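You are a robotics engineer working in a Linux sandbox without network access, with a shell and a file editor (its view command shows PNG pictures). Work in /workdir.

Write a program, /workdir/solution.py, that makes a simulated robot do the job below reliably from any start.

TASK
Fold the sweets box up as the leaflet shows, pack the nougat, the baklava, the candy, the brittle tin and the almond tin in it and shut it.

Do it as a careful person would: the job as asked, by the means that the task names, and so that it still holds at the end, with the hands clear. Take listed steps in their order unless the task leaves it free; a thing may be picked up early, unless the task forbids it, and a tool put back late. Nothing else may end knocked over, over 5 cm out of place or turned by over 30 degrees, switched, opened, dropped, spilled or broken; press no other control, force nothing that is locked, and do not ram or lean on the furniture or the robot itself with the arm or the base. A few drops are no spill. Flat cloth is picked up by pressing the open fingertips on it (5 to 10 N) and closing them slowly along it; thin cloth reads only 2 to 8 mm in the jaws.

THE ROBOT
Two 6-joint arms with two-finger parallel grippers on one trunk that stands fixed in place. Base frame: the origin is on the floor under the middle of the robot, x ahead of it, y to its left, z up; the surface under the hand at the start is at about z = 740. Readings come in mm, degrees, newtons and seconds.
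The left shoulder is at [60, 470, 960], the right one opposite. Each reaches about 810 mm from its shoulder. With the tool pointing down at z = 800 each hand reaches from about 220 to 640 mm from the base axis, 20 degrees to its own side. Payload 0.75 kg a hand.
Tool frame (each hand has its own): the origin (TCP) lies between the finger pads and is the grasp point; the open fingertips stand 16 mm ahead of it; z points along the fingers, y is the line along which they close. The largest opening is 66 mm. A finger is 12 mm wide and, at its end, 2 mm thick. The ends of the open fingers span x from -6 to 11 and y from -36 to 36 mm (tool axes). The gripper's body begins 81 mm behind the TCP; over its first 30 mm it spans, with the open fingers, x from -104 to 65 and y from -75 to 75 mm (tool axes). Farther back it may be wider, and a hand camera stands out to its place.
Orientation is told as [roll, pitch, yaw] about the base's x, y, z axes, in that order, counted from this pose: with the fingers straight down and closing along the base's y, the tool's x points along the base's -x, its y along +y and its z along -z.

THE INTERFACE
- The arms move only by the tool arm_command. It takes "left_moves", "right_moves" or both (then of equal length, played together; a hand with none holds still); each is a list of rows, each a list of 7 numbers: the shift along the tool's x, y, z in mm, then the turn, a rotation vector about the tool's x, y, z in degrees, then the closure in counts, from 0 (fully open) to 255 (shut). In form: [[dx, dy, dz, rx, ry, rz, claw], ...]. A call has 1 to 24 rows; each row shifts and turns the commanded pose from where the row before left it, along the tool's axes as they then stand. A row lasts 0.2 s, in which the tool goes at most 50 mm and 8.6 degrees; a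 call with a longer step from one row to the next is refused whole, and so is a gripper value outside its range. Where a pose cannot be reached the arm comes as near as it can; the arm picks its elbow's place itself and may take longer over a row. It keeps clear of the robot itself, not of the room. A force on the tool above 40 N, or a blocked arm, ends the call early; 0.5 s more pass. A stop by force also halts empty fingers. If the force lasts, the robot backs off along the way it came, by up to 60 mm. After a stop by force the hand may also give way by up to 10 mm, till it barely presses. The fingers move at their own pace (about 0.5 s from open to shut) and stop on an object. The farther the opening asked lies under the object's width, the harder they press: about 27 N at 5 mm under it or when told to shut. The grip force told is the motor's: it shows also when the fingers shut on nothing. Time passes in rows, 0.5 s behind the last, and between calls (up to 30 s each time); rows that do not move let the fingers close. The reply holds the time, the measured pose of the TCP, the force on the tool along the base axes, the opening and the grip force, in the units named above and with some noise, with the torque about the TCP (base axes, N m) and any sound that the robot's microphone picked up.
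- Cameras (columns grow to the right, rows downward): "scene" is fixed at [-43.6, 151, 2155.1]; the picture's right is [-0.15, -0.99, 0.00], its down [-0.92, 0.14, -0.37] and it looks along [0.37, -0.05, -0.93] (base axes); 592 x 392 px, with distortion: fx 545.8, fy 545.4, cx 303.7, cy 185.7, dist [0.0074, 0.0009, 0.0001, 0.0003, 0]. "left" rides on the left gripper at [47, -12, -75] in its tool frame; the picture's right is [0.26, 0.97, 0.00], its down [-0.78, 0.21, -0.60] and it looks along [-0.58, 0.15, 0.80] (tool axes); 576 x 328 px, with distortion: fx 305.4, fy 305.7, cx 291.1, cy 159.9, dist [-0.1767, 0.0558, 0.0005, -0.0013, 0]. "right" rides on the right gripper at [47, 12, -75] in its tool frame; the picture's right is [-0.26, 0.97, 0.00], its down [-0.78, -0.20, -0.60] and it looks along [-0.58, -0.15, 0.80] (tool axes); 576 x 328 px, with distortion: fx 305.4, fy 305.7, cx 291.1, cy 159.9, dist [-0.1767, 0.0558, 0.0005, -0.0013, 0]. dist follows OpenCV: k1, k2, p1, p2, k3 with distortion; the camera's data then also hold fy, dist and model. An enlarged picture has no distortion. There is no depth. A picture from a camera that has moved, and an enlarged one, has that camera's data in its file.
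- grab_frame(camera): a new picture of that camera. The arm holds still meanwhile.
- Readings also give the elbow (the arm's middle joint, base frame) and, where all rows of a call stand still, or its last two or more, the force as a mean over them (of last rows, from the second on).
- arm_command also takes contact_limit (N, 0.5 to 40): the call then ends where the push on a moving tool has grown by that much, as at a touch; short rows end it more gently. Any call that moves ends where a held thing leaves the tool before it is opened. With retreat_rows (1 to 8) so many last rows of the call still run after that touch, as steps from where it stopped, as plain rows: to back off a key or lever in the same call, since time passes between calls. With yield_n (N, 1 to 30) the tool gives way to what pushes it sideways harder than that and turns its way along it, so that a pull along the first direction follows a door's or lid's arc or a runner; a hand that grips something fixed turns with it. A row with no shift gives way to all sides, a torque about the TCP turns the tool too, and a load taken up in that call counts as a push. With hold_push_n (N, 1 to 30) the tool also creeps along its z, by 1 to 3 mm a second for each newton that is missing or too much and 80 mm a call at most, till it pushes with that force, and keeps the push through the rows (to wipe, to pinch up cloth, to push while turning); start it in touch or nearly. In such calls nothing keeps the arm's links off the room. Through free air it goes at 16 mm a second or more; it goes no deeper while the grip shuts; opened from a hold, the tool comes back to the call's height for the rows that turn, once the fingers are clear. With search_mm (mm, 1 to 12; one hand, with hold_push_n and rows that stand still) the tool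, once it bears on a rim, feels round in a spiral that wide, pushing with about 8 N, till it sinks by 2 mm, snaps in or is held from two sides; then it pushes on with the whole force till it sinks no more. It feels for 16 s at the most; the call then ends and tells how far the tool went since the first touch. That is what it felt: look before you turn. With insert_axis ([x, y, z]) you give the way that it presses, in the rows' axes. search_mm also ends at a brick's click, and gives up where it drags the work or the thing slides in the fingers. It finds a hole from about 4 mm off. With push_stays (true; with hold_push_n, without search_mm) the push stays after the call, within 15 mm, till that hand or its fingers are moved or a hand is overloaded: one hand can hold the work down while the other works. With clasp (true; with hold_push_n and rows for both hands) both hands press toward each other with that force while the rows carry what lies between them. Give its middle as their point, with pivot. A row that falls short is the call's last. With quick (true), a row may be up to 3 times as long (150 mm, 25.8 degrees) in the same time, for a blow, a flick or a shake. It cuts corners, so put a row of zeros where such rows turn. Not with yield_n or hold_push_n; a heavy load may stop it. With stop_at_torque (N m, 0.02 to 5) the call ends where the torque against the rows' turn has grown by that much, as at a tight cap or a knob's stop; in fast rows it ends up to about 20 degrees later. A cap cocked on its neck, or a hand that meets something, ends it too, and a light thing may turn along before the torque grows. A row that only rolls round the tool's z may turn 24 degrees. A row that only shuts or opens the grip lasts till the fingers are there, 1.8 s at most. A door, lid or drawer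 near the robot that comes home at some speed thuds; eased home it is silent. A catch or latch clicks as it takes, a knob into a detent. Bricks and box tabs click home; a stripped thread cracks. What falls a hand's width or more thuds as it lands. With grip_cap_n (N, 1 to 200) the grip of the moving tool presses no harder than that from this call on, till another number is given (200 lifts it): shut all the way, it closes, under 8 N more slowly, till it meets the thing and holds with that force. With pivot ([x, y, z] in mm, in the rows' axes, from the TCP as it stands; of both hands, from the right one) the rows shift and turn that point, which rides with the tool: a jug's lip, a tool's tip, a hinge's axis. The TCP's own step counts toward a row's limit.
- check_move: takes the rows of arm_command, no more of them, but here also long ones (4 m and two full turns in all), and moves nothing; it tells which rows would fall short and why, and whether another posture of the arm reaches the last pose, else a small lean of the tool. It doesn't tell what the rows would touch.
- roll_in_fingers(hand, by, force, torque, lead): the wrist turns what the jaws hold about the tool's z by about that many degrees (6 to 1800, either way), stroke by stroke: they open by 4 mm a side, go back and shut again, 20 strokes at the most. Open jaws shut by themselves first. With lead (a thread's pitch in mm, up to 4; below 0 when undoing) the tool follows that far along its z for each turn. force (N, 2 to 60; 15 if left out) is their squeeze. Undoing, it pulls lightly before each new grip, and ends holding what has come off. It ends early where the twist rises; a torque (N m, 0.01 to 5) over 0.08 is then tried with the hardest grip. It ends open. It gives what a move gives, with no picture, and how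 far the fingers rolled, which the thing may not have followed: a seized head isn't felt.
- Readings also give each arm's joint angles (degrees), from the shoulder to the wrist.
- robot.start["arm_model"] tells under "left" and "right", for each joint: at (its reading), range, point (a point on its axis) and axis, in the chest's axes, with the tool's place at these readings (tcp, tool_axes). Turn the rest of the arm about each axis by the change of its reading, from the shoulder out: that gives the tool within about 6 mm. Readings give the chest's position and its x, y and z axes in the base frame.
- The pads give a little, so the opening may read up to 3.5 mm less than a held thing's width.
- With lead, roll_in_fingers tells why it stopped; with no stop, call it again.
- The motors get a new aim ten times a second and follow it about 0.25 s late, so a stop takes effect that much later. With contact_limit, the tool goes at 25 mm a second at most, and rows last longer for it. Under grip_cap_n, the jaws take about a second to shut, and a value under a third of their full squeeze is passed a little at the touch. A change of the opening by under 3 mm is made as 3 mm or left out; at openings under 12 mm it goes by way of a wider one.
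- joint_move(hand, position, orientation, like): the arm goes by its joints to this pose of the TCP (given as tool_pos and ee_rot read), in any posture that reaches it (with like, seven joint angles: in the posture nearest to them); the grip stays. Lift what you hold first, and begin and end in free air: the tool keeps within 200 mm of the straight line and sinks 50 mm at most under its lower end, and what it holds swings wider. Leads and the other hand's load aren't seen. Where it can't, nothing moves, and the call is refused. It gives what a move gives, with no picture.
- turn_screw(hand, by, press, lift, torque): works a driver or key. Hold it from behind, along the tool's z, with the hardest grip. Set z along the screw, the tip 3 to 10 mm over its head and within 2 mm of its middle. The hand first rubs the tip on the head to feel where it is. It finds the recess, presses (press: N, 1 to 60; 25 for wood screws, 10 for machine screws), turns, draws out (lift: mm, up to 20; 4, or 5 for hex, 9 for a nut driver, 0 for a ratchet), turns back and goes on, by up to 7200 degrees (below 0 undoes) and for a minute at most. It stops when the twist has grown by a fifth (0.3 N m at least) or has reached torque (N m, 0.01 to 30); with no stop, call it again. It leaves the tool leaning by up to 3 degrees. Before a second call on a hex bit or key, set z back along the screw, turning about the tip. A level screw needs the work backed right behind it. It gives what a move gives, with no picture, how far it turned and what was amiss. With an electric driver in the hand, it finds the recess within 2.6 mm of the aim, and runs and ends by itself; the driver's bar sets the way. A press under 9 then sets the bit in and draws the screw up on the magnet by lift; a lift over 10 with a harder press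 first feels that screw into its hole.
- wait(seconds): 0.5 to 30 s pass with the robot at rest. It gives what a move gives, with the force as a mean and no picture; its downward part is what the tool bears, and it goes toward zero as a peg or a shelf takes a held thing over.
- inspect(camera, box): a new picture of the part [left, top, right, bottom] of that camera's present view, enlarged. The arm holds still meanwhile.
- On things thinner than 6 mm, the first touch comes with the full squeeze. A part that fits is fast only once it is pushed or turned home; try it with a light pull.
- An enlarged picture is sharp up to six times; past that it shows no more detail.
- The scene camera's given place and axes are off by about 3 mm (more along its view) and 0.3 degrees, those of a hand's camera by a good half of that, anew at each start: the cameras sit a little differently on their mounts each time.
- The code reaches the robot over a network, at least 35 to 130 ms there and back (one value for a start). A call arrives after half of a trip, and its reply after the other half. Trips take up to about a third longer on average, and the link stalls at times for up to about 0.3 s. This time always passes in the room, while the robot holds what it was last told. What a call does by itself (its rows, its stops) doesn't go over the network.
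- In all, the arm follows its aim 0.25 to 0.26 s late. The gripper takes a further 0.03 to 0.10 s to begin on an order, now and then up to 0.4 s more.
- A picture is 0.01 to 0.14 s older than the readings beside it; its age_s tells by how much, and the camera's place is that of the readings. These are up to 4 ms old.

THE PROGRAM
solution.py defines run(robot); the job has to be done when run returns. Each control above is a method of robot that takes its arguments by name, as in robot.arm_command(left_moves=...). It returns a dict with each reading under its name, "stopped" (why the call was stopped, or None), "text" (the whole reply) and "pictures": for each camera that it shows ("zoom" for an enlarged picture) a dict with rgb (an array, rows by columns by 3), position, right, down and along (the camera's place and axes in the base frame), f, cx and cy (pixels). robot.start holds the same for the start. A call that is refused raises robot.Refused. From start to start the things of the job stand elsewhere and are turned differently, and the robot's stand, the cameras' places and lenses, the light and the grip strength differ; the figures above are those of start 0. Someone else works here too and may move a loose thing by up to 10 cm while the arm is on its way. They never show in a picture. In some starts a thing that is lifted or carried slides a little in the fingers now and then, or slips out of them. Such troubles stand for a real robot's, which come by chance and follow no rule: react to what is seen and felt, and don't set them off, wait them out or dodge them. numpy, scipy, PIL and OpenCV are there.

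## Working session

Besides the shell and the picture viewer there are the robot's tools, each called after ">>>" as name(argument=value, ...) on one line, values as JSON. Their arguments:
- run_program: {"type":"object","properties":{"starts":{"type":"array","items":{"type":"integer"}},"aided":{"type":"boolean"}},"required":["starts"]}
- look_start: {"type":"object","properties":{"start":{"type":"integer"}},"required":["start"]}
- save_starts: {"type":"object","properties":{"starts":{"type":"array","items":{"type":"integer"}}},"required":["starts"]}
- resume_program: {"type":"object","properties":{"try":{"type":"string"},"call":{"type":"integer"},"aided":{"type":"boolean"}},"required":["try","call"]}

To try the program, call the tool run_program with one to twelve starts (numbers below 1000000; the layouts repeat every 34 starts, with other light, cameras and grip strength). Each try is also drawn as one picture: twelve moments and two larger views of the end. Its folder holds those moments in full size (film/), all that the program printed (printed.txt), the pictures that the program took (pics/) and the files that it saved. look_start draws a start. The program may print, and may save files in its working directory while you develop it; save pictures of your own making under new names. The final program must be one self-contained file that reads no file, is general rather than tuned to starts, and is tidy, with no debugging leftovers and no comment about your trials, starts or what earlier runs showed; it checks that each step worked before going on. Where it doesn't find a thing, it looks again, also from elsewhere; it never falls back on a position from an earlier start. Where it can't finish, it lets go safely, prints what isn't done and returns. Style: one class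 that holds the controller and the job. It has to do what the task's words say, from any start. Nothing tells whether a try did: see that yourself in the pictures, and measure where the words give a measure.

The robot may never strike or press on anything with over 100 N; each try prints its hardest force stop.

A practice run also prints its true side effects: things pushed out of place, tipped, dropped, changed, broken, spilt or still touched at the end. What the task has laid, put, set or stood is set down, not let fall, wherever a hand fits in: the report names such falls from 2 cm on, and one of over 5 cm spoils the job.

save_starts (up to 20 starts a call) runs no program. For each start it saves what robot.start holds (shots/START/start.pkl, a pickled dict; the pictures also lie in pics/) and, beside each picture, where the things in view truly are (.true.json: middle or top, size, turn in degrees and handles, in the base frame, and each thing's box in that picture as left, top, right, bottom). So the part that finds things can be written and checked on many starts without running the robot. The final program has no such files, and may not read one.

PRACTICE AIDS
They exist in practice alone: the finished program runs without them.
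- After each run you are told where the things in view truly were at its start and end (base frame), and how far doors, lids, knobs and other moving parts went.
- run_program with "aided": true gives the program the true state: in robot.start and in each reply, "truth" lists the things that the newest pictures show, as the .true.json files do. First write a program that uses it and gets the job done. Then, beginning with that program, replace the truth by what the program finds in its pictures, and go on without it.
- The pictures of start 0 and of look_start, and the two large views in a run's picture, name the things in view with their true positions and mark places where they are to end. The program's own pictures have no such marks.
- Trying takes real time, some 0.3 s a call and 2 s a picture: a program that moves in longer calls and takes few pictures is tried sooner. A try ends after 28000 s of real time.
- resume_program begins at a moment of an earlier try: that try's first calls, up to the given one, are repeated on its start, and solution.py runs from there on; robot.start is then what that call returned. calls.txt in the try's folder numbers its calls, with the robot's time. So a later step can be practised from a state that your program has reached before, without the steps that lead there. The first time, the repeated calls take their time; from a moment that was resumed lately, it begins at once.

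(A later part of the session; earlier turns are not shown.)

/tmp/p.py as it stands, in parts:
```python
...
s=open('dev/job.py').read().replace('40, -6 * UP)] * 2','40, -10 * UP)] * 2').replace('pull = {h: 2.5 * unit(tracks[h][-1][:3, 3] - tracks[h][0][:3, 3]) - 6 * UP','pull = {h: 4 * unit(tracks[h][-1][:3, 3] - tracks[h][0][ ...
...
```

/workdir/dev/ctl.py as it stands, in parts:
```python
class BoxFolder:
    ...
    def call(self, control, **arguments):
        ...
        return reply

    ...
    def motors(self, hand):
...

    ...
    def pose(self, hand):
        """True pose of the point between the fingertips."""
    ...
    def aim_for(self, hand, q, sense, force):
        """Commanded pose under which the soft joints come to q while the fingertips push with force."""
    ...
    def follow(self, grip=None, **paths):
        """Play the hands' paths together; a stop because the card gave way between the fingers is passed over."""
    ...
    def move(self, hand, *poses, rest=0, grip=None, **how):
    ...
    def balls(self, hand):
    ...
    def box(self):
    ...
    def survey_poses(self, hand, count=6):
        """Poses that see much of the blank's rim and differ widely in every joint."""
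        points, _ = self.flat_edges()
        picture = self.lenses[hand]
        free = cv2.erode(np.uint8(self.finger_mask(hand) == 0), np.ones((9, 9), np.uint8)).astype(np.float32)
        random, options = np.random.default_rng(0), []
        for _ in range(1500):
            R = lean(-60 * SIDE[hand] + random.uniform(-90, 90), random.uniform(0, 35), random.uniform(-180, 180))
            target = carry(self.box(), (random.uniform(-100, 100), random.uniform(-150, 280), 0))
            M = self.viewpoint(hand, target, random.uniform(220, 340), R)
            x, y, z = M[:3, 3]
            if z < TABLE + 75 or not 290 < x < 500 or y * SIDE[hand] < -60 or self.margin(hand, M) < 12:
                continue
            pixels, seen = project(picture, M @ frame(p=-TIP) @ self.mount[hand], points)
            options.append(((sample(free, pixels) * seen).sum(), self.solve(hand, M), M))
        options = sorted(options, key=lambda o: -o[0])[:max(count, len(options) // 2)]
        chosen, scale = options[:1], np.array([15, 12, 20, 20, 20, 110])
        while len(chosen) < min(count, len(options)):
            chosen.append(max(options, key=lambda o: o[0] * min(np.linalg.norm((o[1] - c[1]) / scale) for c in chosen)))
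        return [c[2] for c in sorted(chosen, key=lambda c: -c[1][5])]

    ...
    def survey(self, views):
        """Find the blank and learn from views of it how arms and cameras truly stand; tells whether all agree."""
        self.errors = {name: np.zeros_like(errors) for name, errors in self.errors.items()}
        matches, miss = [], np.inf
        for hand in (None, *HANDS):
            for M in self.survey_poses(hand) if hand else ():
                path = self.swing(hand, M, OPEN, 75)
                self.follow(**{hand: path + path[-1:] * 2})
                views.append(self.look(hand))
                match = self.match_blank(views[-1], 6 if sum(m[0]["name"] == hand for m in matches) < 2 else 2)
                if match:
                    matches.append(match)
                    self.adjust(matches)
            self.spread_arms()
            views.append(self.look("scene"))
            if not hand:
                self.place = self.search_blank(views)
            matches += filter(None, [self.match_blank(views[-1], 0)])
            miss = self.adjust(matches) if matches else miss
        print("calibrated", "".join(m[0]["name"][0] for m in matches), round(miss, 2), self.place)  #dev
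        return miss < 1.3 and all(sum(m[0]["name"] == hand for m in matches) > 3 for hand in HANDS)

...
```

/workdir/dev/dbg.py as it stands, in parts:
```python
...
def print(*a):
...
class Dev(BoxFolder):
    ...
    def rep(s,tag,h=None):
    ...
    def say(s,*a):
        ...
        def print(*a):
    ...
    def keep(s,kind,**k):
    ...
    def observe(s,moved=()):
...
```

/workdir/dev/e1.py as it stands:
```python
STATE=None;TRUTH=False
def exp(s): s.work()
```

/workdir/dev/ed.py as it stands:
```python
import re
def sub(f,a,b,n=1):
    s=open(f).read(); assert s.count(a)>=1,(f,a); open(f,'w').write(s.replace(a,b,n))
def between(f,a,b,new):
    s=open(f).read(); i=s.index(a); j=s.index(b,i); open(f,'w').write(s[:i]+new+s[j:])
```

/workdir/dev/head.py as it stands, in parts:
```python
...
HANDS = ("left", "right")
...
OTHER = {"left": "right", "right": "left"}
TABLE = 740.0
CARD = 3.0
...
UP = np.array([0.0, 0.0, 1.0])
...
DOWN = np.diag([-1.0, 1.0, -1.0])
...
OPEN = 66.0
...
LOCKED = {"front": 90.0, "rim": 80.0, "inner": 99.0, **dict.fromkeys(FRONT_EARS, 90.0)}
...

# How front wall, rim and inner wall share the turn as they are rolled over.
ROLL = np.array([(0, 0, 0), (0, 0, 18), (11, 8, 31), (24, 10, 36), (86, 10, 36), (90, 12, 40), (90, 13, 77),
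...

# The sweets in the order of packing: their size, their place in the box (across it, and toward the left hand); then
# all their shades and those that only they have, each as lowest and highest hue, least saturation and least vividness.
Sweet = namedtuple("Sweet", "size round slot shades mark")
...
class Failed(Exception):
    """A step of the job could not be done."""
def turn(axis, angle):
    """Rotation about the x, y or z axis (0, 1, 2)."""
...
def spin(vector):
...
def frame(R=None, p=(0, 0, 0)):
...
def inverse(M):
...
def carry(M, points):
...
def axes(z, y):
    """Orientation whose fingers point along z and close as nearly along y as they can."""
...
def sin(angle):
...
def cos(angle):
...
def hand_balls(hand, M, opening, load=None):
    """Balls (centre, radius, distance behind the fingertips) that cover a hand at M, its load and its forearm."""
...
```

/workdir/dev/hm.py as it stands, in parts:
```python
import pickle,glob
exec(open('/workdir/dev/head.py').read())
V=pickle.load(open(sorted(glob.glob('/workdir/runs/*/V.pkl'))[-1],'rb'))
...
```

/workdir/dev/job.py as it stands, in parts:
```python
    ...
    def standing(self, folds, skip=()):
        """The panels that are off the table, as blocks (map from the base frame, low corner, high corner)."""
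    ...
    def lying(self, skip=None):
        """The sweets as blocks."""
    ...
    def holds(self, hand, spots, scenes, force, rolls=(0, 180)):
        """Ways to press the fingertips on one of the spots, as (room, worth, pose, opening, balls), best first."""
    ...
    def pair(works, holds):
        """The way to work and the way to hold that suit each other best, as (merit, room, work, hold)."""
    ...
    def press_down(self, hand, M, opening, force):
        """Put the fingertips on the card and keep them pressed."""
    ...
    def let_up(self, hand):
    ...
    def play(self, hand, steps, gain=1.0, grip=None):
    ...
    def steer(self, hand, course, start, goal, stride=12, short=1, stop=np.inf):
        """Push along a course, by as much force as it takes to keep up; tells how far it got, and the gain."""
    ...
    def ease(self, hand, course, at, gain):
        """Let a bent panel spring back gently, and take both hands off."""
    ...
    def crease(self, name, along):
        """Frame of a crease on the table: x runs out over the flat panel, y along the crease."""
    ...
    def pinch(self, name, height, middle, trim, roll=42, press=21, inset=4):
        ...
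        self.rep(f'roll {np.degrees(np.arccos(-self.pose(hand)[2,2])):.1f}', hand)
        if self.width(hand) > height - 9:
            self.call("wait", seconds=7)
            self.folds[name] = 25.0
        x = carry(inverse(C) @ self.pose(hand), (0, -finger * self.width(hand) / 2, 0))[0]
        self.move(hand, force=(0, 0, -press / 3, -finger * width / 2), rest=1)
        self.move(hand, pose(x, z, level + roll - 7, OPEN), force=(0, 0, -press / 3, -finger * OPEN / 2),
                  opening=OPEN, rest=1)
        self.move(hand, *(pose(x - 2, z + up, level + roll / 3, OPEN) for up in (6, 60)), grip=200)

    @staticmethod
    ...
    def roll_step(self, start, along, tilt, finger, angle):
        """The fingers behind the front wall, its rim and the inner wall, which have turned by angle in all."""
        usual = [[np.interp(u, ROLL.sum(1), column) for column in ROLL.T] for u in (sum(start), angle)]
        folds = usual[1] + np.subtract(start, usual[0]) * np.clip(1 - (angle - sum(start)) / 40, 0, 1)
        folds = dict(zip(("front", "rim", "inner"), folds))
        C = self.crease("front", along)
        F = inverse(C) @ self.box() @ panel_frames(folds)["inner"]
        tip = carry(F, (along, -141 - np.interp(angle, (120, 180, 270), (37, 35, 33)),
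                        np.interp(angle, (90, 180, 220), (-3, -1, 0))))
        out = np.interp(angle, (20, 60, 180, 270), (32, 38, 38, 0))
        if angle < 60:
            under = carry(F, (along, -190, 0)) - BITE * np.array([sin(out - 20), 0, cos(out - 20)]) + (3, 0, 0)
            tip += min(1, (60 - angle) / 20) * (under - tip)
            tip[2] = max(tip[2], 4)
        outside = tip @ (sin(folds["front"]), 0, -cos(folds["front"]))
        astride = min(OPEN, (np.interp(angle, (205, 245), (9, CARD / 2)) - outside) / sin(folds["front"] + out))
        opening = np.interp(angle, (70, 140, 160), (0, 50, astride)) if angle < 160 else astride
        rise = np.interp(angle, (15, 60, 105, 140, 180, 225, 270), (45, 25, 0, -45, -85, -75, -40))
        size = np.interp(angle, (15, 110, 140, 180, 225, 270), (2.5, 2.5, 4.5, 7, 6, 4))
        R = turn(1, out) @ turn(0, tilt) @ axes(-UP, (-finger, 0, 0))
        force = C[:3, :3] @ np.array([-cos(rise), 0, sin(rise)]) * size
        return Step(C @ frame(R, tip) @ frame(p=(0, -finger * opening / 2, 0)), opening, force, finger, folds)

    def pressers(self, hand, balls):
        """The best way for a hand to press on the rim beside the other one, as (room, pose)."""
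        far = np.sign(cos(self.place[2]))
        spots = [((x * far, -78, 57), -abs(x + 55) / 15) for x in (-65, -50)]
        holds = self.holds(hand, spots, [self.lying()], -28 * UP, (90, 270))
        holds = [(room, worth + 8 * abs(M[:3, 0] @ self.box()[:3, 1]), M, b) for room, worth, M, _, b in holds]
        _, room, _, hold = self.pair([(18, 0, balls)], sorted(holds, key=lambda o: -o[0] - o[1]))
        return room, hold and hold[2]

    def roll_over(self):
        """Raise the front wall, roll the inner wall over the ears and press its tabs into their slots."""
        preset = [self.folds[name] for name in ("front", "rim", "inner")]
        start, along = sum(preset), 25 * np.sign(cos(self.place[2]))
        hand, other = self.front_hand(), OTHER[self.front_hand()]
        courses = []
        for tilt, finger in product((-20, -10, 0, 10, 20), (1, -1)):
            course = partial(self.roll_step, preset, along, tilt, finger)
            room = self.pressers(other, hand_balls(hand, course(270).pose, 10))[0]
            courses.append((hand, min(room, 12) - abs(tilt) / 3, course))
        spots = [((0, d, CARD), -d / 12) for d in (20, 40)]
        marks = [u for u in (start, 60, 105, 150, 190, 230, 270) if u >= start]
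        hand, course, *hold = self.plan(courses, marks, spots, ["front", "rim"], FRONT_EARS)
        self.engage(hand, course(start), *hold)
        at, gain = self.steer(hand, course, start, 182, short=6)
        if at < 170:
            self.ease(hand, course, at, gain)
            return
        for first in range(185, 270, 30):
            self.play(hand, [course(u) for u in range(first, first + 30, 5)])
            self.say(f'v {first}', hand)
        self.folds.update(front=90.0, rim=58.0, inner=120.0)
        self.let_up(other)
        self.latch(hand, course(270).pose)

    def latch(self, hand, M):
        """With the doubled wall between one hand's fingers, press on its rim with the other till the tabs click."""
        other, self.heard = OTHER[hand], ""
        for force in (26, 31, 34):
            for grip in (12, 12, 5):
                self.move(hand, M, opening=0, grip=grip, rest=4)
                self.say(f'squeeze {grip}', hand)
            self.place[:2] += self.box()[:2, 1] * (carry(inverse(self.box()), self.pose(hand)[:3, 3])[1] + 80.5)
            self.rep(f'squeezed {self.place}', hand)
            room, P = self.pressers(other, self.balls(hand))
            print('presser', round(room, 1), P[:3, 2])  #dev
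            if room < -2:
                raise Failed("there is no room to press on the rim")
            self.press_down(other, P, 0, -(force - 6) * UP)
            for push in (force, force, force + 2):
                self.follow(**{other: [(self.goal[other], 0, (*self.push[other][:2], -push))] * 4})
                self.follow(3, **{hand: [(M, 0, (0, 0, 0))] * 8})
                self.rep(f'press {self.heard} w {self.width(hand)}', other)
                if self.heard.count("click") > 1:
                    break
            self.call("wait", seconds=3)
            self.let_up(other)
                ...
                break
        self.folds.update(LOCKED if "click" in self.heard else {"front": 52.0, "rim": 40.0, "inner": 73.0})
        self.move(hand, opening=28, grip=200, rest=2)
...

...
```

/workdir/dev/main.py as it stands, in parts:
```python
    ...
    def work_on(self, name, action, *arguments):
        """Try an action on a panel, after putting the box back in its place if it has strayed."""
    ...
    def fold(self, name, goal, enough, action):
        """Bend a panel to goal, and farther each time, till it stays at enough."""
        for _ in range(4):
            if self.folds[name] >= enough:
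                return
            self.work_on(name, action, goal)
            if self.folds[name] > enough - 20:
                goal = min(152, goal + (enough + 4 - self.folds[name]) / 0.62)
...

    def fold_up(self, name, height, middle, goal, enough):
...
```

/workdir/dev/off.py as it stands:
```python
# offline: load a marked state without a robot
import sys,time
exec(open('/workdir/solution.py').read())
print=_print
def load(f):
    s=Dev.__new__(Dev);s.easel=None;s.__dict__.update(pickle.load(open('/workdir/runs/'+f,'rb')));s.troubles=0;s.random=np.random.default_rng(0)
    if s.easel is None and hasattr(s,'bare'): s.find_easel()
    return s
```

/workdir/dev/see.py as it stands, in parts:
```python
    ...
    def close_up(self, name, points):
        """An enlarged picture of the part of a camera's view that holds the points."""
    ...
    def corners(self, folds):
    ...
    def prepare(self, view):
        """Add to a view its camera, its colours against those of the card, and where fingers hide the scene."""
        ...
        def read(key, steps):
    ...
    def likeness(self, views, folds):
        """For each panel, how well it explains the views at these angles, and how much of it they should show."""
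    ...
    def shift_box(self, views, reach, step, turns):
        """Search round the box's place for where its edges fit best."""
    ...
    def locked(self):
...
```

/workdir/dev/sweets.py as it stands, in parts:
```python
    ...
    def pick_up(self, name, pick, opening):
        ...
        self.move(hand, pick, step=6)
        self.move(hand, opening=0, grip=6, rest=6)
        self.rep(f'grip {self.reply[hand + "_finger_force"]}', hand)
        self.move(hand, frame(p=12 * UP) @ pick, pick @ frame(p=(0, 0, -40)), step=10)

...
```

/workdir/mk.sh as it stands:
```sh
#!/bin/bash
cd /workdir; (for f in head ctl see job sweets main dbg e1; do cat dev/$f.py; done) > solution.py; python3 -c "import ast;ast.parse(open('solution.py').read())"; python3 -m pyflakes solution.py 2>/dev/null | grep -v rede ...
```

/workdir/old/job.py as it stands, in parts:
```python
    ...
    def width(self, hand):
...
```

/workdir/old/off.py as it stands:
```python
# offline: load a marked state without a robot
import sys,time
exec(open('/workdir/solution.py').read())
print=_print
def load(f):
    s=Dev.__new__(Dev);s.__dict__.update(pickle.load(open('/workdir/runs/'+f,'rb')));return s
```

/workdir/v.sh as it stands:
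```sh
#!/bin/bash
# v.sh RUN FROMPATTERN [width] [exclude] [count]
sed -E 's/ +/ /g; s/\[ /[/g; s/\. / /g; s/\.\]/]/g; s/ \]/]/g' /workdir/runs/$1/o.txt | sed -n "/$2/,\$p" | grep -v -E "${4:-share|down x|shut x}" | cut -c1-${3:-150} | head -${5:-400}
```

```bash
cd /workdir; python3 - <<'E'
exec(open('dev/ed.py').read())
sub('dev/ctl.py','''        random, options = np.random.default_rng(0), []
''','''        random, options = self.random, []
''')
sub('dev/ctl.py','return miss < 1.3 and','return miss < 1.0 and')
sub('dev/sweets.py','''        self.move(hand, opening=0, grip=6, rest=6)
''','''        for _ in range(4):
            self.move(hand, opening=0, grip=6, rest=5)
            if self.reply[hand + "_finger_force"] > 3:
                break
''')
E
./mk.sh; for k in 3 15 5 19 14 4 1 6; do echo == $k; grep -h -E "squeezed|presser| press |^[0-9]+ (v 2|squeeze)" runs/056_start$k/o.txt | sed -E 's/ +/ /g; s/\[ /[/g; s/\. / /g; s/\.\]/]/g; s/ (side|bear|fear|wing|lid|flap|back)[-+]?=[-0-9.]+//g; s/\| [0-9]+ -?[0-9]+ [0-9]+//' | cut -c1-170 | head -12; done
```

```text
== 3
399 squeezed [398.4 -68.3 -1.9] tip [25.2 -80.5 28.6] e [0.2 5.1 6.4] F [0 2 6.4] w 9.4  -2.0 rim=56.1 inner=120.7 front=90.5
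presser 12.3 [0.4 -0.4 -0.8]
442 squeezed [397.6 -56 -2 ] tip [25.1 -80.5 40.5] e [0.1 16.5 18.3] F [-2.6 3.8 18.3] w 37.7  -2.0 inner=107.4 rim=9.1 front=88.9
presser 15.2 [0.5 -0.3 -0.8]
452 press w 36.5 tip [-66.7 -70.7 43.5] e [-0.3 5.1 -6.7] F [0.7 -0.7 20.4] w 0.0  -2.0 inner=103.9 rim=22.0 front=90.8
454 press w 36.3 tip [-67.2 -69.7 40.7] e [-0.9 6.2 -9.6] F [0.1 -0.1 20.8] w 0.0  -2.0 inner=105.5 rim=24.8 front=90.7
456 press w 36.1 tip [-67.7 -69.8 40.5] e [-1.4 6 -9.8] F [-0.6 -0 22.4] w 0.0  -3.0 inner=110.2 rim=24.8 front=90.6
461 squeezed [397 -71.7 -2 ] tip [25.5 -80.5 22.4] e [0.5 0.8 0.2] F [-2.2 -1 -1 ] w 13.3  -2.0 inner=121.6 front=90.4 rim=48.5
presser 12.6 [0.4 -0.4 -0.8]
505 squeezed [395.2 -54.8 -2.1] tip [26 -80.5 41.9] e [1 16.8 19.6] F [-3.7 1.5 20.1] w 38.6  -2.0 inner=105.9 rim=7.2 front=89.8
presser 12.8 [0.5 -0.3 -0.8]
515 press w 38.9 tip [-66.1 -73.9 48.7] e [-0.4 1.8 -2.6] F [1.2 0.4 21.6] w 0.0  -2.0 inner=99.0 rim=19.1 front=90.8
== 15
400 squeezed [396.9 70.7 -177.6] tip [-24.5 -80.5 24.3] e [0.5 1.8 2.1] F [3.7 -2.1 2.9] w 8.5  -178.0 inner=119.7 rim=59.8 front=90.5
presser 12.4 [0.4 0.4 -0.8]
409 press w 8.5 tip [64.5 -78.1 57.9] e [-0.5 0.3 -0.6] F [-0 -3.4 23.2] w 0.0  -177.0 inner=114.6 front=90.3 rim=65.2
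411 press w 8.5 tip [64.6 -77.9 57.6] e [-0.3 0.5 -0.9] F [0.3 -0.8 24.2] w 0.0  -177.0 inner=111.9 front=90.3 rim=68.0
413 press w 8.9 tip [64.8 -77.5 57.2] e [-0.1 0.8 -1.2] F [0.5 -0.7 24.4] w 0.0  -177.0 inner=107.7 front=90.3 rim=72.5
418 squeezed [396.8 72.5 -177.6] tip [-25.8 -80.5 22.7] e [-0.8 0 0.5] F [-2.1 2.1 -0.7] w 8.9  -177.0 inner=104.3 front=89.7 rim=76.0
presser 13.1 [0.4 0.4 -0.8]
427 press click, click w 8.9 tip [65.1 -77 56.3] e [-0.4 0.6 -0.9] F [-2 -2.8 31.3] w 0.0  -177.0 inner=99.2 front=90.0 rim=81.2
== 5
370 squeezed [401.9 -74.2 1.2] tip [24.2 -80.5 23.2] e [-0.8 2.2 0.9] F [1.4 2.2 -1.2] w 8.5  1.0 1 inner=120.0 front=90.5 rim=59.4
presser 10.3 [0.4 -0.4 -0.8]
379 press w 8.5 tip [-64.7 -77.7 56.5] e [0 0.7 -0.6] F [1.7 -2.6 22.2] w 0.0  1.0 inner=117.8 front=90.5 rim=61.7
381 press w 8.5 tip [-64.6 -77.5 56.3] e [0.1 0.9 -0.8] F [1.1 -1.5 23.1] w 0.0  1.0 inner=116.7 front=90.5 rim=62.9
383 press w 8.6 tip [-64.6 -77.2 56 ] e [0.1 1.2 -1.1] F [0.5 -1.3 24.1] w 0.0  1.0 inner=112.9 front=90.4 rim=67.0
388 squeezed [401.9 -75.1 1.2] tip [25.4 -80.5 22.5] e [0.4 1.3 0.3] F [-2.3 -1.5 3.4] w 8.6  1.0 inner=110.0 front=90.0 rim=70.0
presser 11.4 [0.4 -0.4 -0.8]
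396 press click, click w 8.6 tip [-65.6 -77.8 54.9] e [0 0.3 -1.2] F [2.1 -7.4 31 ] w 0.0  1.0 inner=100.5 front=90.0 rim=80.0
== 19
398 squeezed [401.8 63.9 -176.2] tip [-27.7 -80.5 28.7] e [-2.7 5.4 6.5] F [-1 2.6 6.5] w 16.1  -176.0 rim=38.5 inner=123.4 front=90.4
presser 15.2 [0.4 0.4 -0.8]
407 press w 13.6 tip [68.2 -70.8 42.8] e [-0 0 -0.4] F [-1.3 -1.7 23.7] w 0.0  -176.0 inner=121.7 rim=47.4 front=90.4
409 press w 13.3 tip [68.2 -70.7 42.9] e [-0 0.1 -0.3] F [-0.8 -1.8 23.8] w 0.0  -176.0 inner=121.7 rim=47.6 front=90.4
411 press w 13.3 tip [68.3 -70.5 42.7] e [0.1 0.4 -0.5] F [-1.1 0.2 24.5] w 0.0  -176.0 inner=121.6 rim=47.8 front=90.4
416 squeezed [401.5 68.5 -176.2] tip [-26.7 -80.5 24 ] e [-1.7 0.7 1.8] F [-1 0.9 2.5] w 9.4  -176.0 inner=120.0 front=90.5 rim=58.1
presser 14.5 [0.4 0.4 -0.8]
426 press click, click w 9.4 tip [64.7 -76.3 53.5] e [0.1 1.8 -2.7] F [-1.9 -3.8 28.3] w 0.0  -176.0 inner=97.9 front=90.5 rim=82.5
== 14
378 squeezed [392.8 68.5 180.3] tip [-25.8 -80.5 25.1] e [-0.8 4.5 2.9] F [0.1 1.3 4.8] w 8.7  -180.0 inner=119.6 rim=59.7 front=90.5
presser 12.5 [0.4 0.4 -0.8]
388 press click, click w 9.1 tip [65.6 -75.9 54.5] e [0.4 1.1 -2.2] F [-1.1 -4.6 22.9] w 0.0  -179.0 inner=101.0 front=90.5 rim=79.4 heard: click, click
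== 4
387 squeezed [401.1 -73.6 1.9] tip [26.3 -80.5 25.2] e [1.3 1.8 3 ] F [0 1.3 5.1] w 9.3  3.0 inner=120.4 rim=57.1 front=90.5
presser 12.1 [0.4 -0.4 -0.8]
396 press click, click w 9.3 tip [-66.2 -76 53.8] e [-0.6 1.5 -2.1] F [0.6 -0.1 23.6] w 0.0  2.0 inner=100.9 front=90.5 rim=79.5
== 1
377 squeezed [397.9 -65 -0.7] tip [24.1 -80.5 26.9] e [-0.9 4.5 4.7] F [-1.9 2.3 6.7] w 8.5  0.0 inner=119.3 rim=60.2 front=90.5
presser 11.5 [0.6 -0.4 -0.7]
386 press click, click w 9.2 tip [-49.1 -77.5 54.3] e [0.2 1.9 -2.7] F [-0.4 0.6 21.2] w 0.0  0.0 inner=100.3 front=90.3 rim=80.1 heard: click, click
== 6
332 squeezed [399.9 -71.3 3.3] tip [26.5 -80.5 27.8] e [1.5 3.9 5.6] F [0.8 1.3 5.9] w 11.2  4.0 rim=51.1 inner=121.6 front=90.5
presser 11.4 [0.4 -0.4 -0.8]
341 press click, click w 9.2 tip [-66.4 -70.6 43.8] e [-1.2 6.4 -13 ] F [-0.7 0 20.8] w 0.0  4.0 inner=98.9 rim=81.6 front=89.6 heard: click, click
```

```bash
cd /workdir; python3 dev/tc.py 056_start3 388 412 all | cut -c1-230
```

```text
easel (np.float32(0.9576951), (np.float64(645.0), np.float64(50.0), -2))
388 arm_ L0 [2 35 6] z[0 -6 -8] F[1 0 21] w66 R2 [23 -80 74] z[-0 6 -8] F[-1 -2 3] w45 | 399 -76 741 -2 t0 inner=33 rim=8 front=87 fear+=89 fear-=89   
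389 arm_ L0 [2 35 6] z[0 -6 -8] F[1 -0 19] w66 R2 [23 -71 67] z[-0 6 -8] F[-2 -2 4] w50 | 399 -76 741 -2 t0 inner=40 rim=11 front=91 fear+=92 fear-=92   
390 arm_ L0 [2 35 6] z[0 -6 -8] F[1 2 19] w66 R2 [23 -68 57] z[-0 6 -8] F[-2 -2 5] w55 | 399 -76 741 -2 t0 rim=13 inner=51 front=91 fear+=92 fear-=93   
391 arm_ L0 [2 35 6] z[0 -6 -8] F[2 1 19] w66 R2 [23 -67 49] z[-0 6 -8] F[-1 1 6] w58 | 399 -76 741 -2 t0 rim=14 inner=62 front=91 fear+=92 fear-=92   
392 arm_ L0 [2 35 6] z[0 -6 -8] F[1 1 20] w66 R2 [23 -69 40] z[-0 6 -8] F[-3 -2 6] w58 | 399 -76 741 -2 t0 rim=13 inner=81 front=88 fear+=89 fear-=89   
393 arm_ L0 [2 35 6] z[0 -6 -8] F[2 0 20] w66 R6 [23 -66 36] z[-0 4 -9] F[-2 -1 8] w45 | 399 -76 741 -2 t0 rim=9 inner=100 front=90 fear+=91 fear-=91   
394 arm_ L0 [3 35 6] z[0 -6 -8] F[3 -0 18] w66 R6 [24 -68 34] z[0 2 -10] F[-8 -9 18] w34 | 399 -76 741 -2 t0 rim=14 inner=109 front=90 fear+=90 fear-=90   
395 arm_ L0 [2 35 6] z[0 -6 -8] F[1 1 20] w66 R6 [23 -71 31] z[0 0 -10] F[-6 -5 12] w28 | 399 -76 741 -2 t0 inner=112 rim=25 front=89 fear+=90 fear-=90   
396 arm_ L9 [1 58 69] z[0 -6 -8] F[5 -4 -3] w66 R0 [25 -73 31] z[0 0 -10] F[-4 -6 12] w14 | 401 -73 741 -2 t0 rim=39 fear+=90 fear-=90 side+=87   
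397 arm_ L0 [1 58 69] z[0 -6 -8] F[4 -2 -2] w66 R5 [25 -74 30] z[0 0 -10] F[0 1 8] w12 | 401 -72 741 -2 t0 rim=45 fear+=90 fear-=90 side+=87   
398 arm_ L0 [1 58 69] z[0 -6 -8] F[3 -3 -2] w66 R5 [25 -75 29] z[0 0 -10] F[2 3 9] w10 | 401 -72 741 -2 t0 rim=54 fear+=90 fear-=90 side+=88   
399 arm_ L0 [1 58 70] z[0 -6 -8] F[3 -2 -2] w66 R5 [25 -76 29] z[0 0 -10] F[0 2 6] w9 | 401 -73 742 -2 t0 fear+=90 fear-=90 side+=88   
400 arm_ L18 [-77 -64 119] z[4 -4 -8] F[1 0 1] w0 R0 [25 -81 28] z[0 0 -10] F[0 1 7] w9 | 401 -73 742 -2 t0 fear+=90 fear-=90 side+=88 side-=88   
401 arm_ L5 [-66 -79 65] z[4 -4 -8] F[-2 5 1] w0 R0 [25 -81 28] z[0 0 -10] F[0 2 7] w9 | 401 -73 742 -2 t0 fear+=90 fear-=90 side-=88 side+=88   
402 arm_ L1 [-66 -79 63] z[4 -4 -8] F[0 -1 1] w0 R0 [25 -81 28] z[0 0 -10] F[1 2 7] w9 | 401 -73 742 -2 t0 fear+=90 fear-=90 side-=88 side+=88   
403 arm_ L1 [-65 -81 66] z[4 -4 -8] F[-2 6 1] w0 R0 [25 -81 28] z[0 0 -10] F[0 2 7] w9 | 401 -73 742 -2 t0 fear+=90 fear-=90 side-=88 side+=88   
404 arm_ L1 [-65 -80 64] z[4 -4 -8] F[2 -6 -1] w0 R0 [25 -82 28] z[0 0 -10] F[-0 2 7] w9 | 401 -73 742 -2 t0 fear+=90 fear-=90 side-=88 side+=88   
405 arm_ L3 [-65 -77 55] z[4 -4 -8] F[-0 1 7] w0 R0 [25 -82 28] z[0 0 -10] F[1 1 6] w9 | 401 -73 742 -2 t1 fear+=90 fear-=90 side-=88 side+=88   
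406 arm_ L3 [-65 -72 44] z[4 -4 -8] F[2 -3 0] w0 R0 [25 -82 27] z[0 0 -10] F[-0 1 2] w9 | 401 -74 741 -2 t0 rim=66 inner=114 fear+=90 fear-=90 side-=88 side+=88  stopped in row 3 (left hand): the force on the tool passed i 
407 arm_ L3 [-58 -72 51] z[4 -4 -8] F[1 0 3] w30 R0 [25 -82 26] z[0 0 -10] F[1 1 0] w9 | 400 -74 742 -2 t0 rim=63 fear+=90 fear-=90 side-=88 side+=88   
408 arm_ L7 [-82 -56 109] z[4 -4 -8] F[-1 -1 -2] w30 R0 [24 -81 26] z[0 0 -10] F[-0 1 -0] w9 | 400 -73 742 -2 t0 rim=63 fear+=90 fear-=90 side+=88 side-=88   
409 arm_ L0 [-82 -56 109] z[4 -4 -8] F[-1 -1 -2] w30 R3 [24 -81 26] z[0 0 -10] F[0 0 0] w39 | 400 -79 741 -2 t0 inner=96 rim=46 fear+=89 fear-=89 side+=88 side-=88   
410 arm_ L0 [-82 -56 110] z[4 -4 -8] F[1 -0 -2] w30 R7 [23 -82 99] z[0 0 -10] F[0 -0 -3] w39 | 398 -74 742 -2 t0 inner=71 rim=35 fear+=82 front=52 side-=85 fear-=84   
411 arm_ L0 [-82 -57 112] z[4 -4 -8] F[-0 -1 -2] w30 R10 [-71 -157 273] z[0 1 -10] F[2 2 1] w39 | 398 -74 742 -2 t0 fear-=84 side-=85 inner=71 rim=35 front=52 fear+=82   
412 arm_ L0 [-82 -57 112] z[4 -4 -8] F[1 -1 -1] w30 R2 [-70 -156 260] z[0 1 -10] F[1 1 2] w66 | 398 -74 742 -2 t0 fear-=84 side-=85 inner=71 rim=35 front=52 fear+=82   
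```

```bash
cd /workdir; python3 - <<'E'
exec(open('dev/ed.py').read())
f='dev/job.py'
between(f,'''        outside = tip @ (sin(folds["front"]), 0''','''        R = turn(1, out) @ turn(0, tilt) @ axes(-UP, (-finger, 0, 0))''','''        gap = np.interp(angle, (205, 245), (9, CARD / 2))
        rise = np.interp(angle, (15, 60, 105, 140, 180, 225, 270), (45, 25, 0, -45, -85, -75, -40))
        size = np.interp(angle, (15, 110, 140, 180, 225, 270), (2.5, 2.5, 4.5, 7, 6, 4))
        curled = start[1] + start[2] > CURLED
        if curled:
            share = np.clip((angle - sum(start) - 40) / 20, 0, 1)
            out, gap = out + 0.45 * (90 - folds["front"]), CARD / 2
            rise, size = share * rise, 3 + share * (size - 3)
        outside = tip @ (sin(folds["front"]), 0, -cos(folds["front"]))
        opening = min(OPEN, (gap - outside) / sin(folds["front"] + out))
        if angle < 160 and not curled:
            opening = np.interp(angle, (70, 140, 160), (0, 50, opening))
''')
sub('dev/head.py','''
# The sweets in''','''CURLED = 90.0

# The sweets in''')
sub('dev/head.py','# How front wall, rim and inner wall share the turn as they are rolled over.','''# How front wall, rim and inner wall share the turn as they are rolled over; once the last two are curled, a push on
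# the inner wall no longer raises the front wall.''')
between(f,'''    def pressers(''','''        holds = self.holds(hand, spots, [self.lying()], -28''','''    def pressers(self, hand, balls, across=-79.5):
        """The best way for a hand to press on the rim beside the other one, as (room, pose)."""
        far = np.sign(cos(self.place[2]))
        spots = [((x * far, across, 57), -abs(x + 55) / 15) for x in (-65, -50)]
''')
between(f,'''        at, gain = self.steer(hand, course, start, 182, short=6)''','''        self.folds.update(front=90.0, rim=58.0''','''        if preset[1] + preset[2] <= CURLED:
            at, gain = self.steer(hand, course, start, 182, short=6)
            if at < 170:
                self.ease(hand, course, at, gain)
                return
            start = 180
        for part in np.array_split(np.linspace(start, 270, int(55 - start / 5))[1:], 3):
            self.play(hand, [course(u) for u in part])
            self.rep(f'v {part[-1]}', hand)
''')
between(f,'''    def latch(''','''        self.folds.update(LOCKED if''','''    def squeeze_wall(self, hand, M):
        """Close the fingers on the doubled wall, ease the grip so that the tabs can sink, and feel where it stands."""
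        for grip in (12, 12, 14, 14, 16, 16, 16, 16):
            self.move(hand, M, opening=0, grip=grip, rest=4)
            self.say(f'squeeze {grip}', hand)
            if self.width(hand) < 9.5:
                break
        self.move(hand, M, grip=5, rest=4)
        outer_face = carry(inverse(self.box()), self.pose(hand)[:3, 3])[1] - self.width(hand) / 2
        self.place[:2] += self.box()[:2, 1] * (outer_face + 85.1)
        self.rep(f'squeezed {self.place}', hand)

    def press_rim(self, hand, M, across, force):
        """Press on the rim beside the hand that holds it at M; tells to which side the fingertips slid off, if any."""
        other = OTHER[hand]
        room, P = self.pressers(other, self.balls(hand), across)
        print('presser', round(room, 1), P[:3, 2])  #dev
        if room < -2:
            raise Failed("there is no room to press on the rim")
        self.press_down(other, P, 0, -13 * UP)
        for push in (19, 24, force, force, force + 2):
            _, y, z = carry(inverse(self.box()), self.pose(other)[:3, 3])
            if z < 50 or self.heard.count("click") > 1:
                break
            ramp = np.linspace(self.push[other], (0, 0, -push, 0), 5)[1:]
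            self.follow(**{other: [(self.goal[other], 0, part) for part in ramp]})
            self.follow(3, **{hand: [(M, 0, (0, 0, 0))] * 6})
            self.rep(f'press {push} {self.heard} w {self.width(hand)}', other)
        self.call("wait", seconds=3)
        return np.sign(y - across) * (z < 50)

    def latch(self, hand, M):
        """With the doubled wall between one hand's fingers, press on its rim with the other till the tabs click."""
        other, self.heard, across = OTHER[hand], "", -79.5
        for force in (30, 32, 33, 34, 34):
            self.squeeze_wall(hand, M)
            try:
                across -= 1.5 * self.press_rim(hand, M, across, force)
            except Failed as trouble:
                print("Trouble:", trouble)
                across -= 1
            if self.pose(other)[2, 3] < TABLE + 70:
                self.let_up(other)
            if self.heard.count("click") > 1:
                break
''')
E
./mk.sh; python3 dev/tc.py 056_start18 262 277 all | cut -c1-230; grep -n "^pinch" runs/056_start18/o.txt
```

```text
easel (np.float32(0.9574299), (np.float64(645.0), np.float64(50.0), -8))
262 arm_ L1 [-110 -25 10] z[0 2 -10] F[4 -2 0] w59 R0 [-49 352 230] z[2 -3 -9] F[2 0 0] w66 | 402 73 741 179 t0    
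263 arm_ L1 [-111 -24 11] z[0 2 -10] F[6 -5 1] w59 R0 [-49 352 230] z[2 -3 -9] F[2 1 0] w66 | 402 73 741 179 t0    
264 arm_ L1 [-111 -24 11] z[0 2 -10] F[2 -2 1] w59 R0 [-49 352 230] z[2 -3 -9] F[2 1 -1] w66 | 402 73 741 179 t0    
265 arm_ L4 [-109 -25 2] z[0 2 -10] F[1 1 13] w58 R0 [-49 352 230] z[2 -3 -9] F[3 1 -0] w66 | 403 73 741 179 t0    
266 arm_ L3 [-109 -26 2] z[0 2 -10] F[-2 3 21] w58 R0 [-49 352 230] z[2 -3 -9] F[2 1 -0] w66 | 402 73 741 179 t0    
267 arm_ L5 [-105 -27 2] z[0 2 -10] F[-4 -0 17] w53 R0 [-50 352 230] z[2 -3 -9] F[2 1 -1] w66 | 400 74 742 179 t0    
268 arm_ L9 [-97 -27 19] z[-6 2 -8] F[-4 0 21] w46 R0 [-50 352 230] z[2 -3 -9] F[1 1 -0] w66 | 396 73 741 -180 t0 side-=43   
269 wait L0 [-96 -27 20] z[-6 2 -8] F[-6 1 20] w46 R0 [-50 352 230] z[2 -3 -9] F[1 0 -1] w66 | 395 73 741 180 t0 side-=43   
270 arm_ L2 [-98 -26 21] z[-6 2 -8] F[3 -2 10] w42 R0 [-50 352 230] z[2 -3 -9] F[1 0 0] w66 | 396 73 741 179 t0 side-=42   
271 arm_ L3 [-106 -25 21] z[-5 2 -8] F[5 -3 14] w65 R0 [-50 352 230] z[2 -3 -9] F[2 -0 1] w66 | 396 73 743 179 t1 side-=20   
272 arm_ L7 [-107 -26 64] z[-2 2 -10] F[-1 0 -2] w66 R0 [-50 352 230] z[2 -3 -9] F[2 -0 0] w66 | 398 69 824 -177 t19 side-=16   
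273 arm_ L0 [-107 -26 65] z[-2 2 -10] F[-1 1 -3] w66 R7 [80 244 271] z[-0 -1 -10] F[-3 -2 1] w66 | 399 69 826 -177 t20 side-=16   
274 arm_ L0 [-107 -26 65] z[-2 2 -10] F[-1 1 -3] w66 R2 [78 244 260] z[-0 -1 -10] F[0 -1 2] w66 | 399 69 827 -177 t20 side-=16   
275 arm_ L9 [84 -151 270] z[-0 1 -10] F[-3 2 1] w66 R0 [79 244 259] z[-0 -1 -10] F[-0 -1 1] w66 | 238 142 810 -156 t21 side-=17   thud
276 arm_ L2 [86 -152 257] z[-0 1 -10] F[0 0 1] w66 R0 [79 244 259] z[-0 -1 -10] F[1 0 0] w66 | 238 142 810 -156 t21 side-=17   
44:pinch right side ('left', 0, 0, 1) 16.4
50:pinch right side ('left', -25, 0, 1) 14.8
62:pinch left side ('left', -25, -10, 1) 2.8
68:pinch left side ('left', -25, -10, 1) 5.1
```

```bash
cd /workdir; python3 - <<'E'
exec(open('dev/ed.py').read())
f='dev/job.py'
sub(f,'''        self.move(hand, *(pose(x - 2, z + up, level + roll / 3, OPEN) for up in (6, 60)), grip=200)
''','''        self.lift_off(hand, C, [pose(x - 2, z + up, level + roll / 3, OPEN) for up in (6, 60)])

    def lift_off(self, hand, C, poses):
        """Lift a hand from the crease C; if the blank sticks to a fingertip, put it back and hold it down."""
        other, down = OTHER[hand], frame(p=2 * UP) @ self.goal[hand]
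        self.move(hand, *poses, grip=200)
        if self.lies_flat(other):
            return
        self.move(hand, poses[0], down, step=10)
        spots = [(carry(inverse(self.box()) @ C, (-d, a, CARD)).round(3), -d / 12)
                 for d in (60, 90, 120) for a in (-60, -30, 0, 30, 60)]
        holds = self.holds(other, spots, [self.standing(self.folds) + self.lying()], -21 * UP)
        balls = np.vstack([hand_balls(hand, M, OPEN) for M in (down, *poses)])
        _, room, _, hold = self.pair([(18, 0, balls)], holds)
        print('unstick', round(room, 1), hold and carry(inverse(self.box()), hold[2][:3, 3]))  #dev
        if room > -2:
            self.press_down(other, *hold[2:4], -21 * UP)
        self.move(hand, *poses, step=6)
        if room > -2:
            self.let_up(other)
''')
open('dev/see.py','a').write('''
    def lies_flat(self, hand):
        """Whether a hand's camera shows the box on the table near its last place."""
        views, place = [self.prepare(self.close_up(hand, self.corners({})))], self.place
        self.shift_box(views, 24, 3, np.arange(-8, 8.1, 1))
        self.shift_box(views, 2, 1, (-0.5, 0, 0.5))
        found, expected = self.likeness(views, self.folds).sum(1)
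        print(f'  flat {found / (expected + 1):.2f} {expected:.0f}', self.place - place)  #dev
        self.views = views; self.keep('flat', views=views, place=place, folds=dict(self.folds), sweets=dict(self.sweets))  #dev
        if found < 0.33 * expected:
            self.place = place
        return found >= 0.33 * expected
''')
open('dev/dbg.py','a').write('''
def replay(s,run,upto):
    L=pickle.load(open(f'/workdir/runs/{run}/log.pkl','rb'));end=pickle.load(open(f'/workdir/runs/{run}/end.pkl','rb'))['ncall'];off=end-len(L)
    for c,k,r,goal,place,folds in L[s.ncall-off:upto-off]:
        s.reply=r
        for h in HANDS:
            for row in k.get(h+'_moves',[]): s.command[h]=s.command[h]@frame(spin(row[3:6]),row[:3]);s.claw[h]=row[6]
            if c=='joint_move' and k['hand']==h: s.command[h]=frame(Rotation.from_euler('xyz',k['orientation'],degrees=True).as_matrix()@DOWN,k['position'])
            if 'now the measured one' in r['text']: s.command[h]=s.aim_for(h,s.motors(h),np.zeros(6),(0,0,0))
    s.goal,s.place,s.folds=L[upto-off][3:6];s.ncall=upto;s.reply=s.robot.start
''')
open('dev/e1.py','w').write('''STATE='056_start18/right_side.pkl';TRUTH=False
def exp(s):
    replay(s,'056_start18',271)
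    C=s.crease(('side',-1),-25);h='left';pose=partial(s.pinch_pose,C,-10,1)
    x,_,z=carry(inverse(C)@s.goal[h],(0,-33,0));z-=4.5*sin(10);print(x,z)
    s.lift_off(h,C,[pose(x-2,z+up,11,OPEN) for up in (6,60)])
    s.rep('after',h)
    s.observe([('side',-1)])
    s.fold_up(('side',-1),50,0,140,80)
''')
E
./mk.sh; grep MARK runs/056_start18/o.txt; ./v.sh 056_start3 'MARK ears' 190 'share' 12
```

```text
MARK step1 call 36 t 65.9 real 72
MARK step2 call 153 t 224.4 real 229
MARK right_side call 237 t 367.1 real 356
MARK end call 303 t 544.6 real 694
MARK ears call 367 t 589.9 real 621
plan front 16.4 [18 12] right [0 0.5 -0.8] [16.4 -1.3] [0.1 36.3 5.6] [0 -0.6 -0.8] 66.0
392 got 185 off 2.4 gain 0.68 tip [23 -69.3 40] e [-2 0.8 -1.9] F [-2.8 -2 5.8] w 58.5 | 399 -76 741 -2.0 rim=12.9 inner=81.4 front=87.5 fear+=89.1 fear-=89.0 side+=78.4 side-=79.1 bear+=-1.
399 squeezed [398.4 -68.3 -1.9] tip [25.2 -80.5 28.6] e [0.2 5.1 6.4] F [0 2 6.4] w 9.4 | 401 -73 742 -2.0 rim=56.1 inner=120.7 front=90.5 fear+=89.9 fear-=89.9 side+=87.6 bear+=-1.0 bear-=-
presser 12.3 [0.4 -0.4 -0.8]
Trouble: stopped in row 3 (left hand): the force on the tool passed its limit at 40 N (the readings are from after the stop); the commanded pose is now the measured one
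421 SEE [397 -71.9 -2] err [-1.3 2.2 0.1] front=51(52) rim=17(35) inner=94(71) fear+=78(82) side-=85(85) fear-=78(84)
plan front 16.3 [18 14] right [0 0.6 -0.8] [16.3 -1.3] [0.1 36.3 5.6] [0 -0.6 -0.8] 66.0
435 got 184 off 3.8 gain 0.92 tip [23.6 -84.1 38.9] e [-1.4 0.1 -3.5] F [-2.1 -1.7 6.6] w 46.3 | 398 -74 741 -2.0 rim=38.0 inner=77.7 front=69.3 fear+=101.7 fear-=95.7 side+=88.0 side-=87.5 
442 squeezed [397.6 -56 -2] tip [25.1 -80.5 40.5] e [0.1 16.5 18.3] F [-2.6 3.8 18.3] w 37.7 | 399 -74 741 -2.0 inner=107.4 rim=9.1 front=88.9 fear+=109.9 fear-=89.5 side+=92.2 bear+=-0.9 be
presser 15.2 [0.5 -0.3 -0.8]
452 press w 36.5 tip [-66.7 -70.7 43.5] e [-0.3 5.1 -6.7] F [0.7 -0.7 20.4] w 0.0 | 399 -75 741 -2.0 inner=103.9 rim=22.0 front=90.8 fear+=103.6 fear-=95.5 side-=86.4 side+=92.2 bear-=-7.8
```

>>> resume_program(try="056_start18", call=271, aided=true)

```text
start 18: the program ran to its end; ended at 522 s after 57 calls; force stops 1, the hardest at 40 N; side effects: none; picture: runs/057_start18/film.png
truly, at the start (base frame, mm): sweets box middle [324.0, 38.0, 741.0], turned 141.0 degrees; nougat middle [288.0, 317.0, 750.0], turned 46.0 degrees; sweets box inside top [323.0, 36.0, 743.0], turned 141.0 degrees; baklava middle [639.0, 360.0, 750.0], turned 114.0 degrees; candy middle [442.0, 332.0, 750.0], turned 8.0 degrees; brittle tin middle [257.0, -348.0, 750.0], turned 90.0 degrees; almond tin middle [534.0, -456.0, 750.0], turned 179.0 degrees; sweets box left back ear middle [341.0, -115.0, 741.0], turned to 0.0 degrees (shut 90.0, open 0.0); sweets box left lid wing middle [265.0, -193.0, 741.0], turned to 0.0 degrees (shut 90.0, open 0.0); sweets box back wall middle [255.0, -48.0, 741.0], turned to -0.0 degrees (shut 90.0, open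 0.0); sweets box left side middle [409.0, -31.0, 741.0], turned to -0.0 degrees (shut 90.0, open 0.0); sweets box lid middle [190.0, -129.0, 741.0], turned to -0.0 degrees (shut 90.0, open 0.0); sweets box right front ear middle [307.0, 192.0, 741.0], turned to -0.0 degrees (shut 90.0, open 0.0); sweets box inner wall middle [427.0, 167.0, 741.0], turned to -0.0 degrees (shut 90.0, open 0.0); sweets box right back ear middle [171.0, 21.0, 741.0], turned to 0.0 degrees (shut 90.0, open 0.0); sweets box wall top middle [410.0, 145.0, 741.0], turned to -0.0 degrees (shut 90.0, open 0.0)
truly, at the end (base frame, mm): sweets box middle [392.0, 70.0, 741.0], turned -178.0 degrees; nougat middle [347.0, 400.0, 750.0], turned -91.0 degrees; sweets box inside top [392.0, 68.0, 743.0], turned -178.0 degrees; baklava middle [639.0, 360.0, 750.0], turned 114.0 degrees; candy middle [448.0, 375.0, 750.0], turned -87.0 degrees; brittle tin middle [257.0, -348.0, 750.0], turned 90.0 degrees; almond tin middle [534.0, -456.0, 750.0], turned 179.0 degrees; sweets box lid flap middle [401.0, -242.0, 742.0], turned to 0.4 degrees (shut 90.0, open 0.0); sweets box inner wall middle [388.0, 236.0, 742.0], turned to -0.0 degrees (shut 90.0, open 0.0); sweets box left front ear middle [479.0, 182.0, 766.0], turned to -6.3 degrees (shut 90.0, open 0.0); sweets box wall top middle [388.0, 208.0, 742.0], turned to -0.0 degrees (shut 90.0, open 0.0); sweets box lid middle [398.0, -143.0, 742.0], turned to -0.0 degrees (shut 90.0, open 0.0); sweets box left lid wing middle [497.0, -144.0, 742.0], turned to 0.4 degrees (shut 90.0, open 0.0); sweets box front wall middle [389.0, 179.0, 742.0], turned to 0.0 degrees (shut 90.0, open 0.0); sweets box right front ear middle [299.0, 177.0, 766.0],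 turned to -8.6 degrees (shut 90.0, open 0.0); sweets box right lid wing middle [299.0, -149.0, 742.0], turned to 0.3 degrees (shut 90.0, open 0.0)
truly, parts that move: sweets box left back ear turns from 90 (shut) to 0 (open) degrees: 0 at the start, -18.4 to 0.7 on the way, -6.3 at the end; sweets box left lid wing turns from 90 (shut) to 0 (open) degrees: 0 at the start, 0 to 0.4 on the way, 0.4 at the end; sweets box back wall turns from 90 (shut) to 0 (open) degrees: -0 at the start, -1.6 to 0.4 on the way, 0 at the end; sweets box left side turns from 90 (shut) to 0 (open) degrees: -0 at the start, -0 to 142.8 on the way, 84.8 at the end; sweets box lid turns from 90 (shut) to 0 (open) degrees: -0 at the start, -0.6 to 0.1 on the way, -0 at the end; sweets box right front ear turns from 90 (shut) to 0 (open) degrees: -0 at the start, -21.4 to 0.1 on the way, -8.6 at the end; sweets box inner wall turns from 90 (shut) to 0 (open) degrees: -0 at the start, -0 to 0.1 on the way, -0 at the end; sweets box right back ear turns from 90 (shut) to 0 (open) degrees: 0 at the start, -21.4 to 0.1 on the way, -8.7 at the end
```

```bash
cd /workdir; ./v.sh 057_start18 '.' 190 'xx' 20; python3 dev/tc.py 057_start18 272 290 all 2>&1| cut -c1-200
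```

```text
easel (np.float32(0.9574299), (np.float64(645.0), np.float64(50.0), -8))
-5.634100397478331 2.5653996329970434
 flat 0.14 129 [7 20 3.5]
unstick 1.8 [32 35.6 4.9]
tight route right -5.8
281 after tip [-109.3 -24.2 68.1] e [-0.5 0.8 -1.6] F [-0.4 0.5 -1.9] w 65.8 | 393 70 741 -179.0 side+=84.9 side-=17.0 bear+=-8.7 fear-=1.3 fear+=-8.6 front=0.7
 share 0.78
290 SEE [394.9 70.5 181.5] err [1.7 0.1 0.1] side-=17(17)
plan left side 18 [18 0] left [-0.2 -0.5 -0.8] [18 -5.5] [-2.8 42.9 4.2] [0.2 0.1 -1] 66.0
314 got 138 off 3.1 gain 1.63 tip [-48.1 -16.8 26.8] e [-2.9 -1.8 -0.1] F [-9.5 1.5 5.5] w 22.9 | 393 70 741 -179.0 side-=140.5 fear-=-12.4 bear-=-12.3 side+=84.9 bear+=-8.7
315 dwelt tip [-46.8 -17 25.8] e [-1.5 -2 -1.1] F [-9.5 2.9 7.3] w 22.9 | 392 70 741 -178.0 side-=142.8 fear-=-18.4 bear-=-18.4 side+=84.9 bear+=-8.7
 share 0.77
328 SEE [393.7 70.2 181.7] err [1.5 0.1 0.1] side-=84(85) fear-=-6(-6) bear-=-5(-6)
MARK left_side call 328 t 521.9 real 535
MARK end call 328 t 521.9 real 535
272 arm_ L7 [-109 -25 65] z[-2 2 -10] F[1 0 -2] w66 R0 [-50 352 230] z[2 -3 -9] F[-0 -0 0] w66 | 401 68 828 -177 t21 side-=17   
274 arm_ L10 [-105 -25 21] z[-5 2 -8] F[-4 2 -2] w66 R0 [-50 352 230] z[2 -3 -9] F[1 -0 1] w66 | 396 70 742 -179 t0 side-=17   
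275 arm_ L0 [-105 -25 22] z[-5 2 -8] F[-3 3 -2] w66 R14 [49 34 68] z[-4 1 -9] F[-0 -1 0] w40 | 395 71 742 -179 t0 side-=17   
276 arm_ L0 [-105 -24 22] z[-5 2 -8] F[-2 2 -3] w66 R5 [32 37 11] z[-4 1 -9] F[3 5 1] w40 | 395 70 742 -179 t0 side-=17   
277 arm_ L0 [-105 -24 22] z[-5 2 -8] F[-2 2 -1] w66 R1 [32 35 11] z[-4 1 -9] F[1 2 1] w40 | 395 70 742 -179 t0 side-=17   
278 arm_ L0 [-105 -25 22] z[-5 2 -8] F[-3 2 -5] w66 R3 [32 36 6] z[-4 1 -9] F[2 6 7] w40 | 395 71 742 -179 t0 side-=17   
279 arm_ L0 [-104 -25 21] z[-5 2 -8] F[-3 2 -6] w66 R3 [33 36 6] z[-4 1 -9] F[-0 -0 19] w40 | 395 71 742 -179 t0 side-=17   
280 arm_ L14 [-109 -25 67] z[-2 2 -10] F[-1 0 -2] w66 R0 [33 36 6] z[-4 1 -9] F[-1 -1 18] w40 | 394 71 741 -179 t0 side-=17   
281 arm_ L0 [-109 -24 68] z[-2 2 -10] F[-0 0 -2] w66 R9 [48 34 72] z[-4 1 -9] F[-0 -1 -1] w40 | 393 70 741 -179 t0 side-=17   
282 arm_ L9 [82 -151 271] z[-0 1 -10] F[-2 2 1] w66 R0 [49 34 73] z[-4 1 -9] F[-1 -1 -1] w40 | 393 70 741 -179 t0 side-=17   
283 arm_ L2 [84 -151 259] z[-0 1 -10] F[-1 0 1] w66 R0 [49 34 74] z[-4 1 -9] F[0 -1 -2] w40 | 393 70 741 -179 t0 side-=17   
284 arm_ L0 [85 -151 258] z[-0 1 -10] F[0 0 1] w66 R15 [78 245 273] z[-0 -1 -10] F[-2 -3 1] w40 | 393 70 741 -179 t0    
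285 arm_ L0 [85 -151 258] z[-0 1 -10] F[-1 0 1] w66 R2 [79 244 261] z[-0 -1 -10] F[0 -1 2] w66 | 393 70 741 -179 t0    
288 arm_ L8 [-38 -265 229] z[1 3 -9] F[4 -0 -0] w66 R8 [-47 354 231] z[2 -3 -9] F[3 1 -1] w66 | 393 70 741 -179 t0    
```

```bash
cd /workdir; cat > dev/e1.py <<'E'
STATE='056_start3/ears.pkl';TRUTH=False
def exp(s):
    replay(s,'056_start3',421);s.adrift=False
    print(s.place,s.folds)
    s.work_on('front',s.roll_over)
    print(s.locked())
E
./mk.sh
```

```text
(no output)
```

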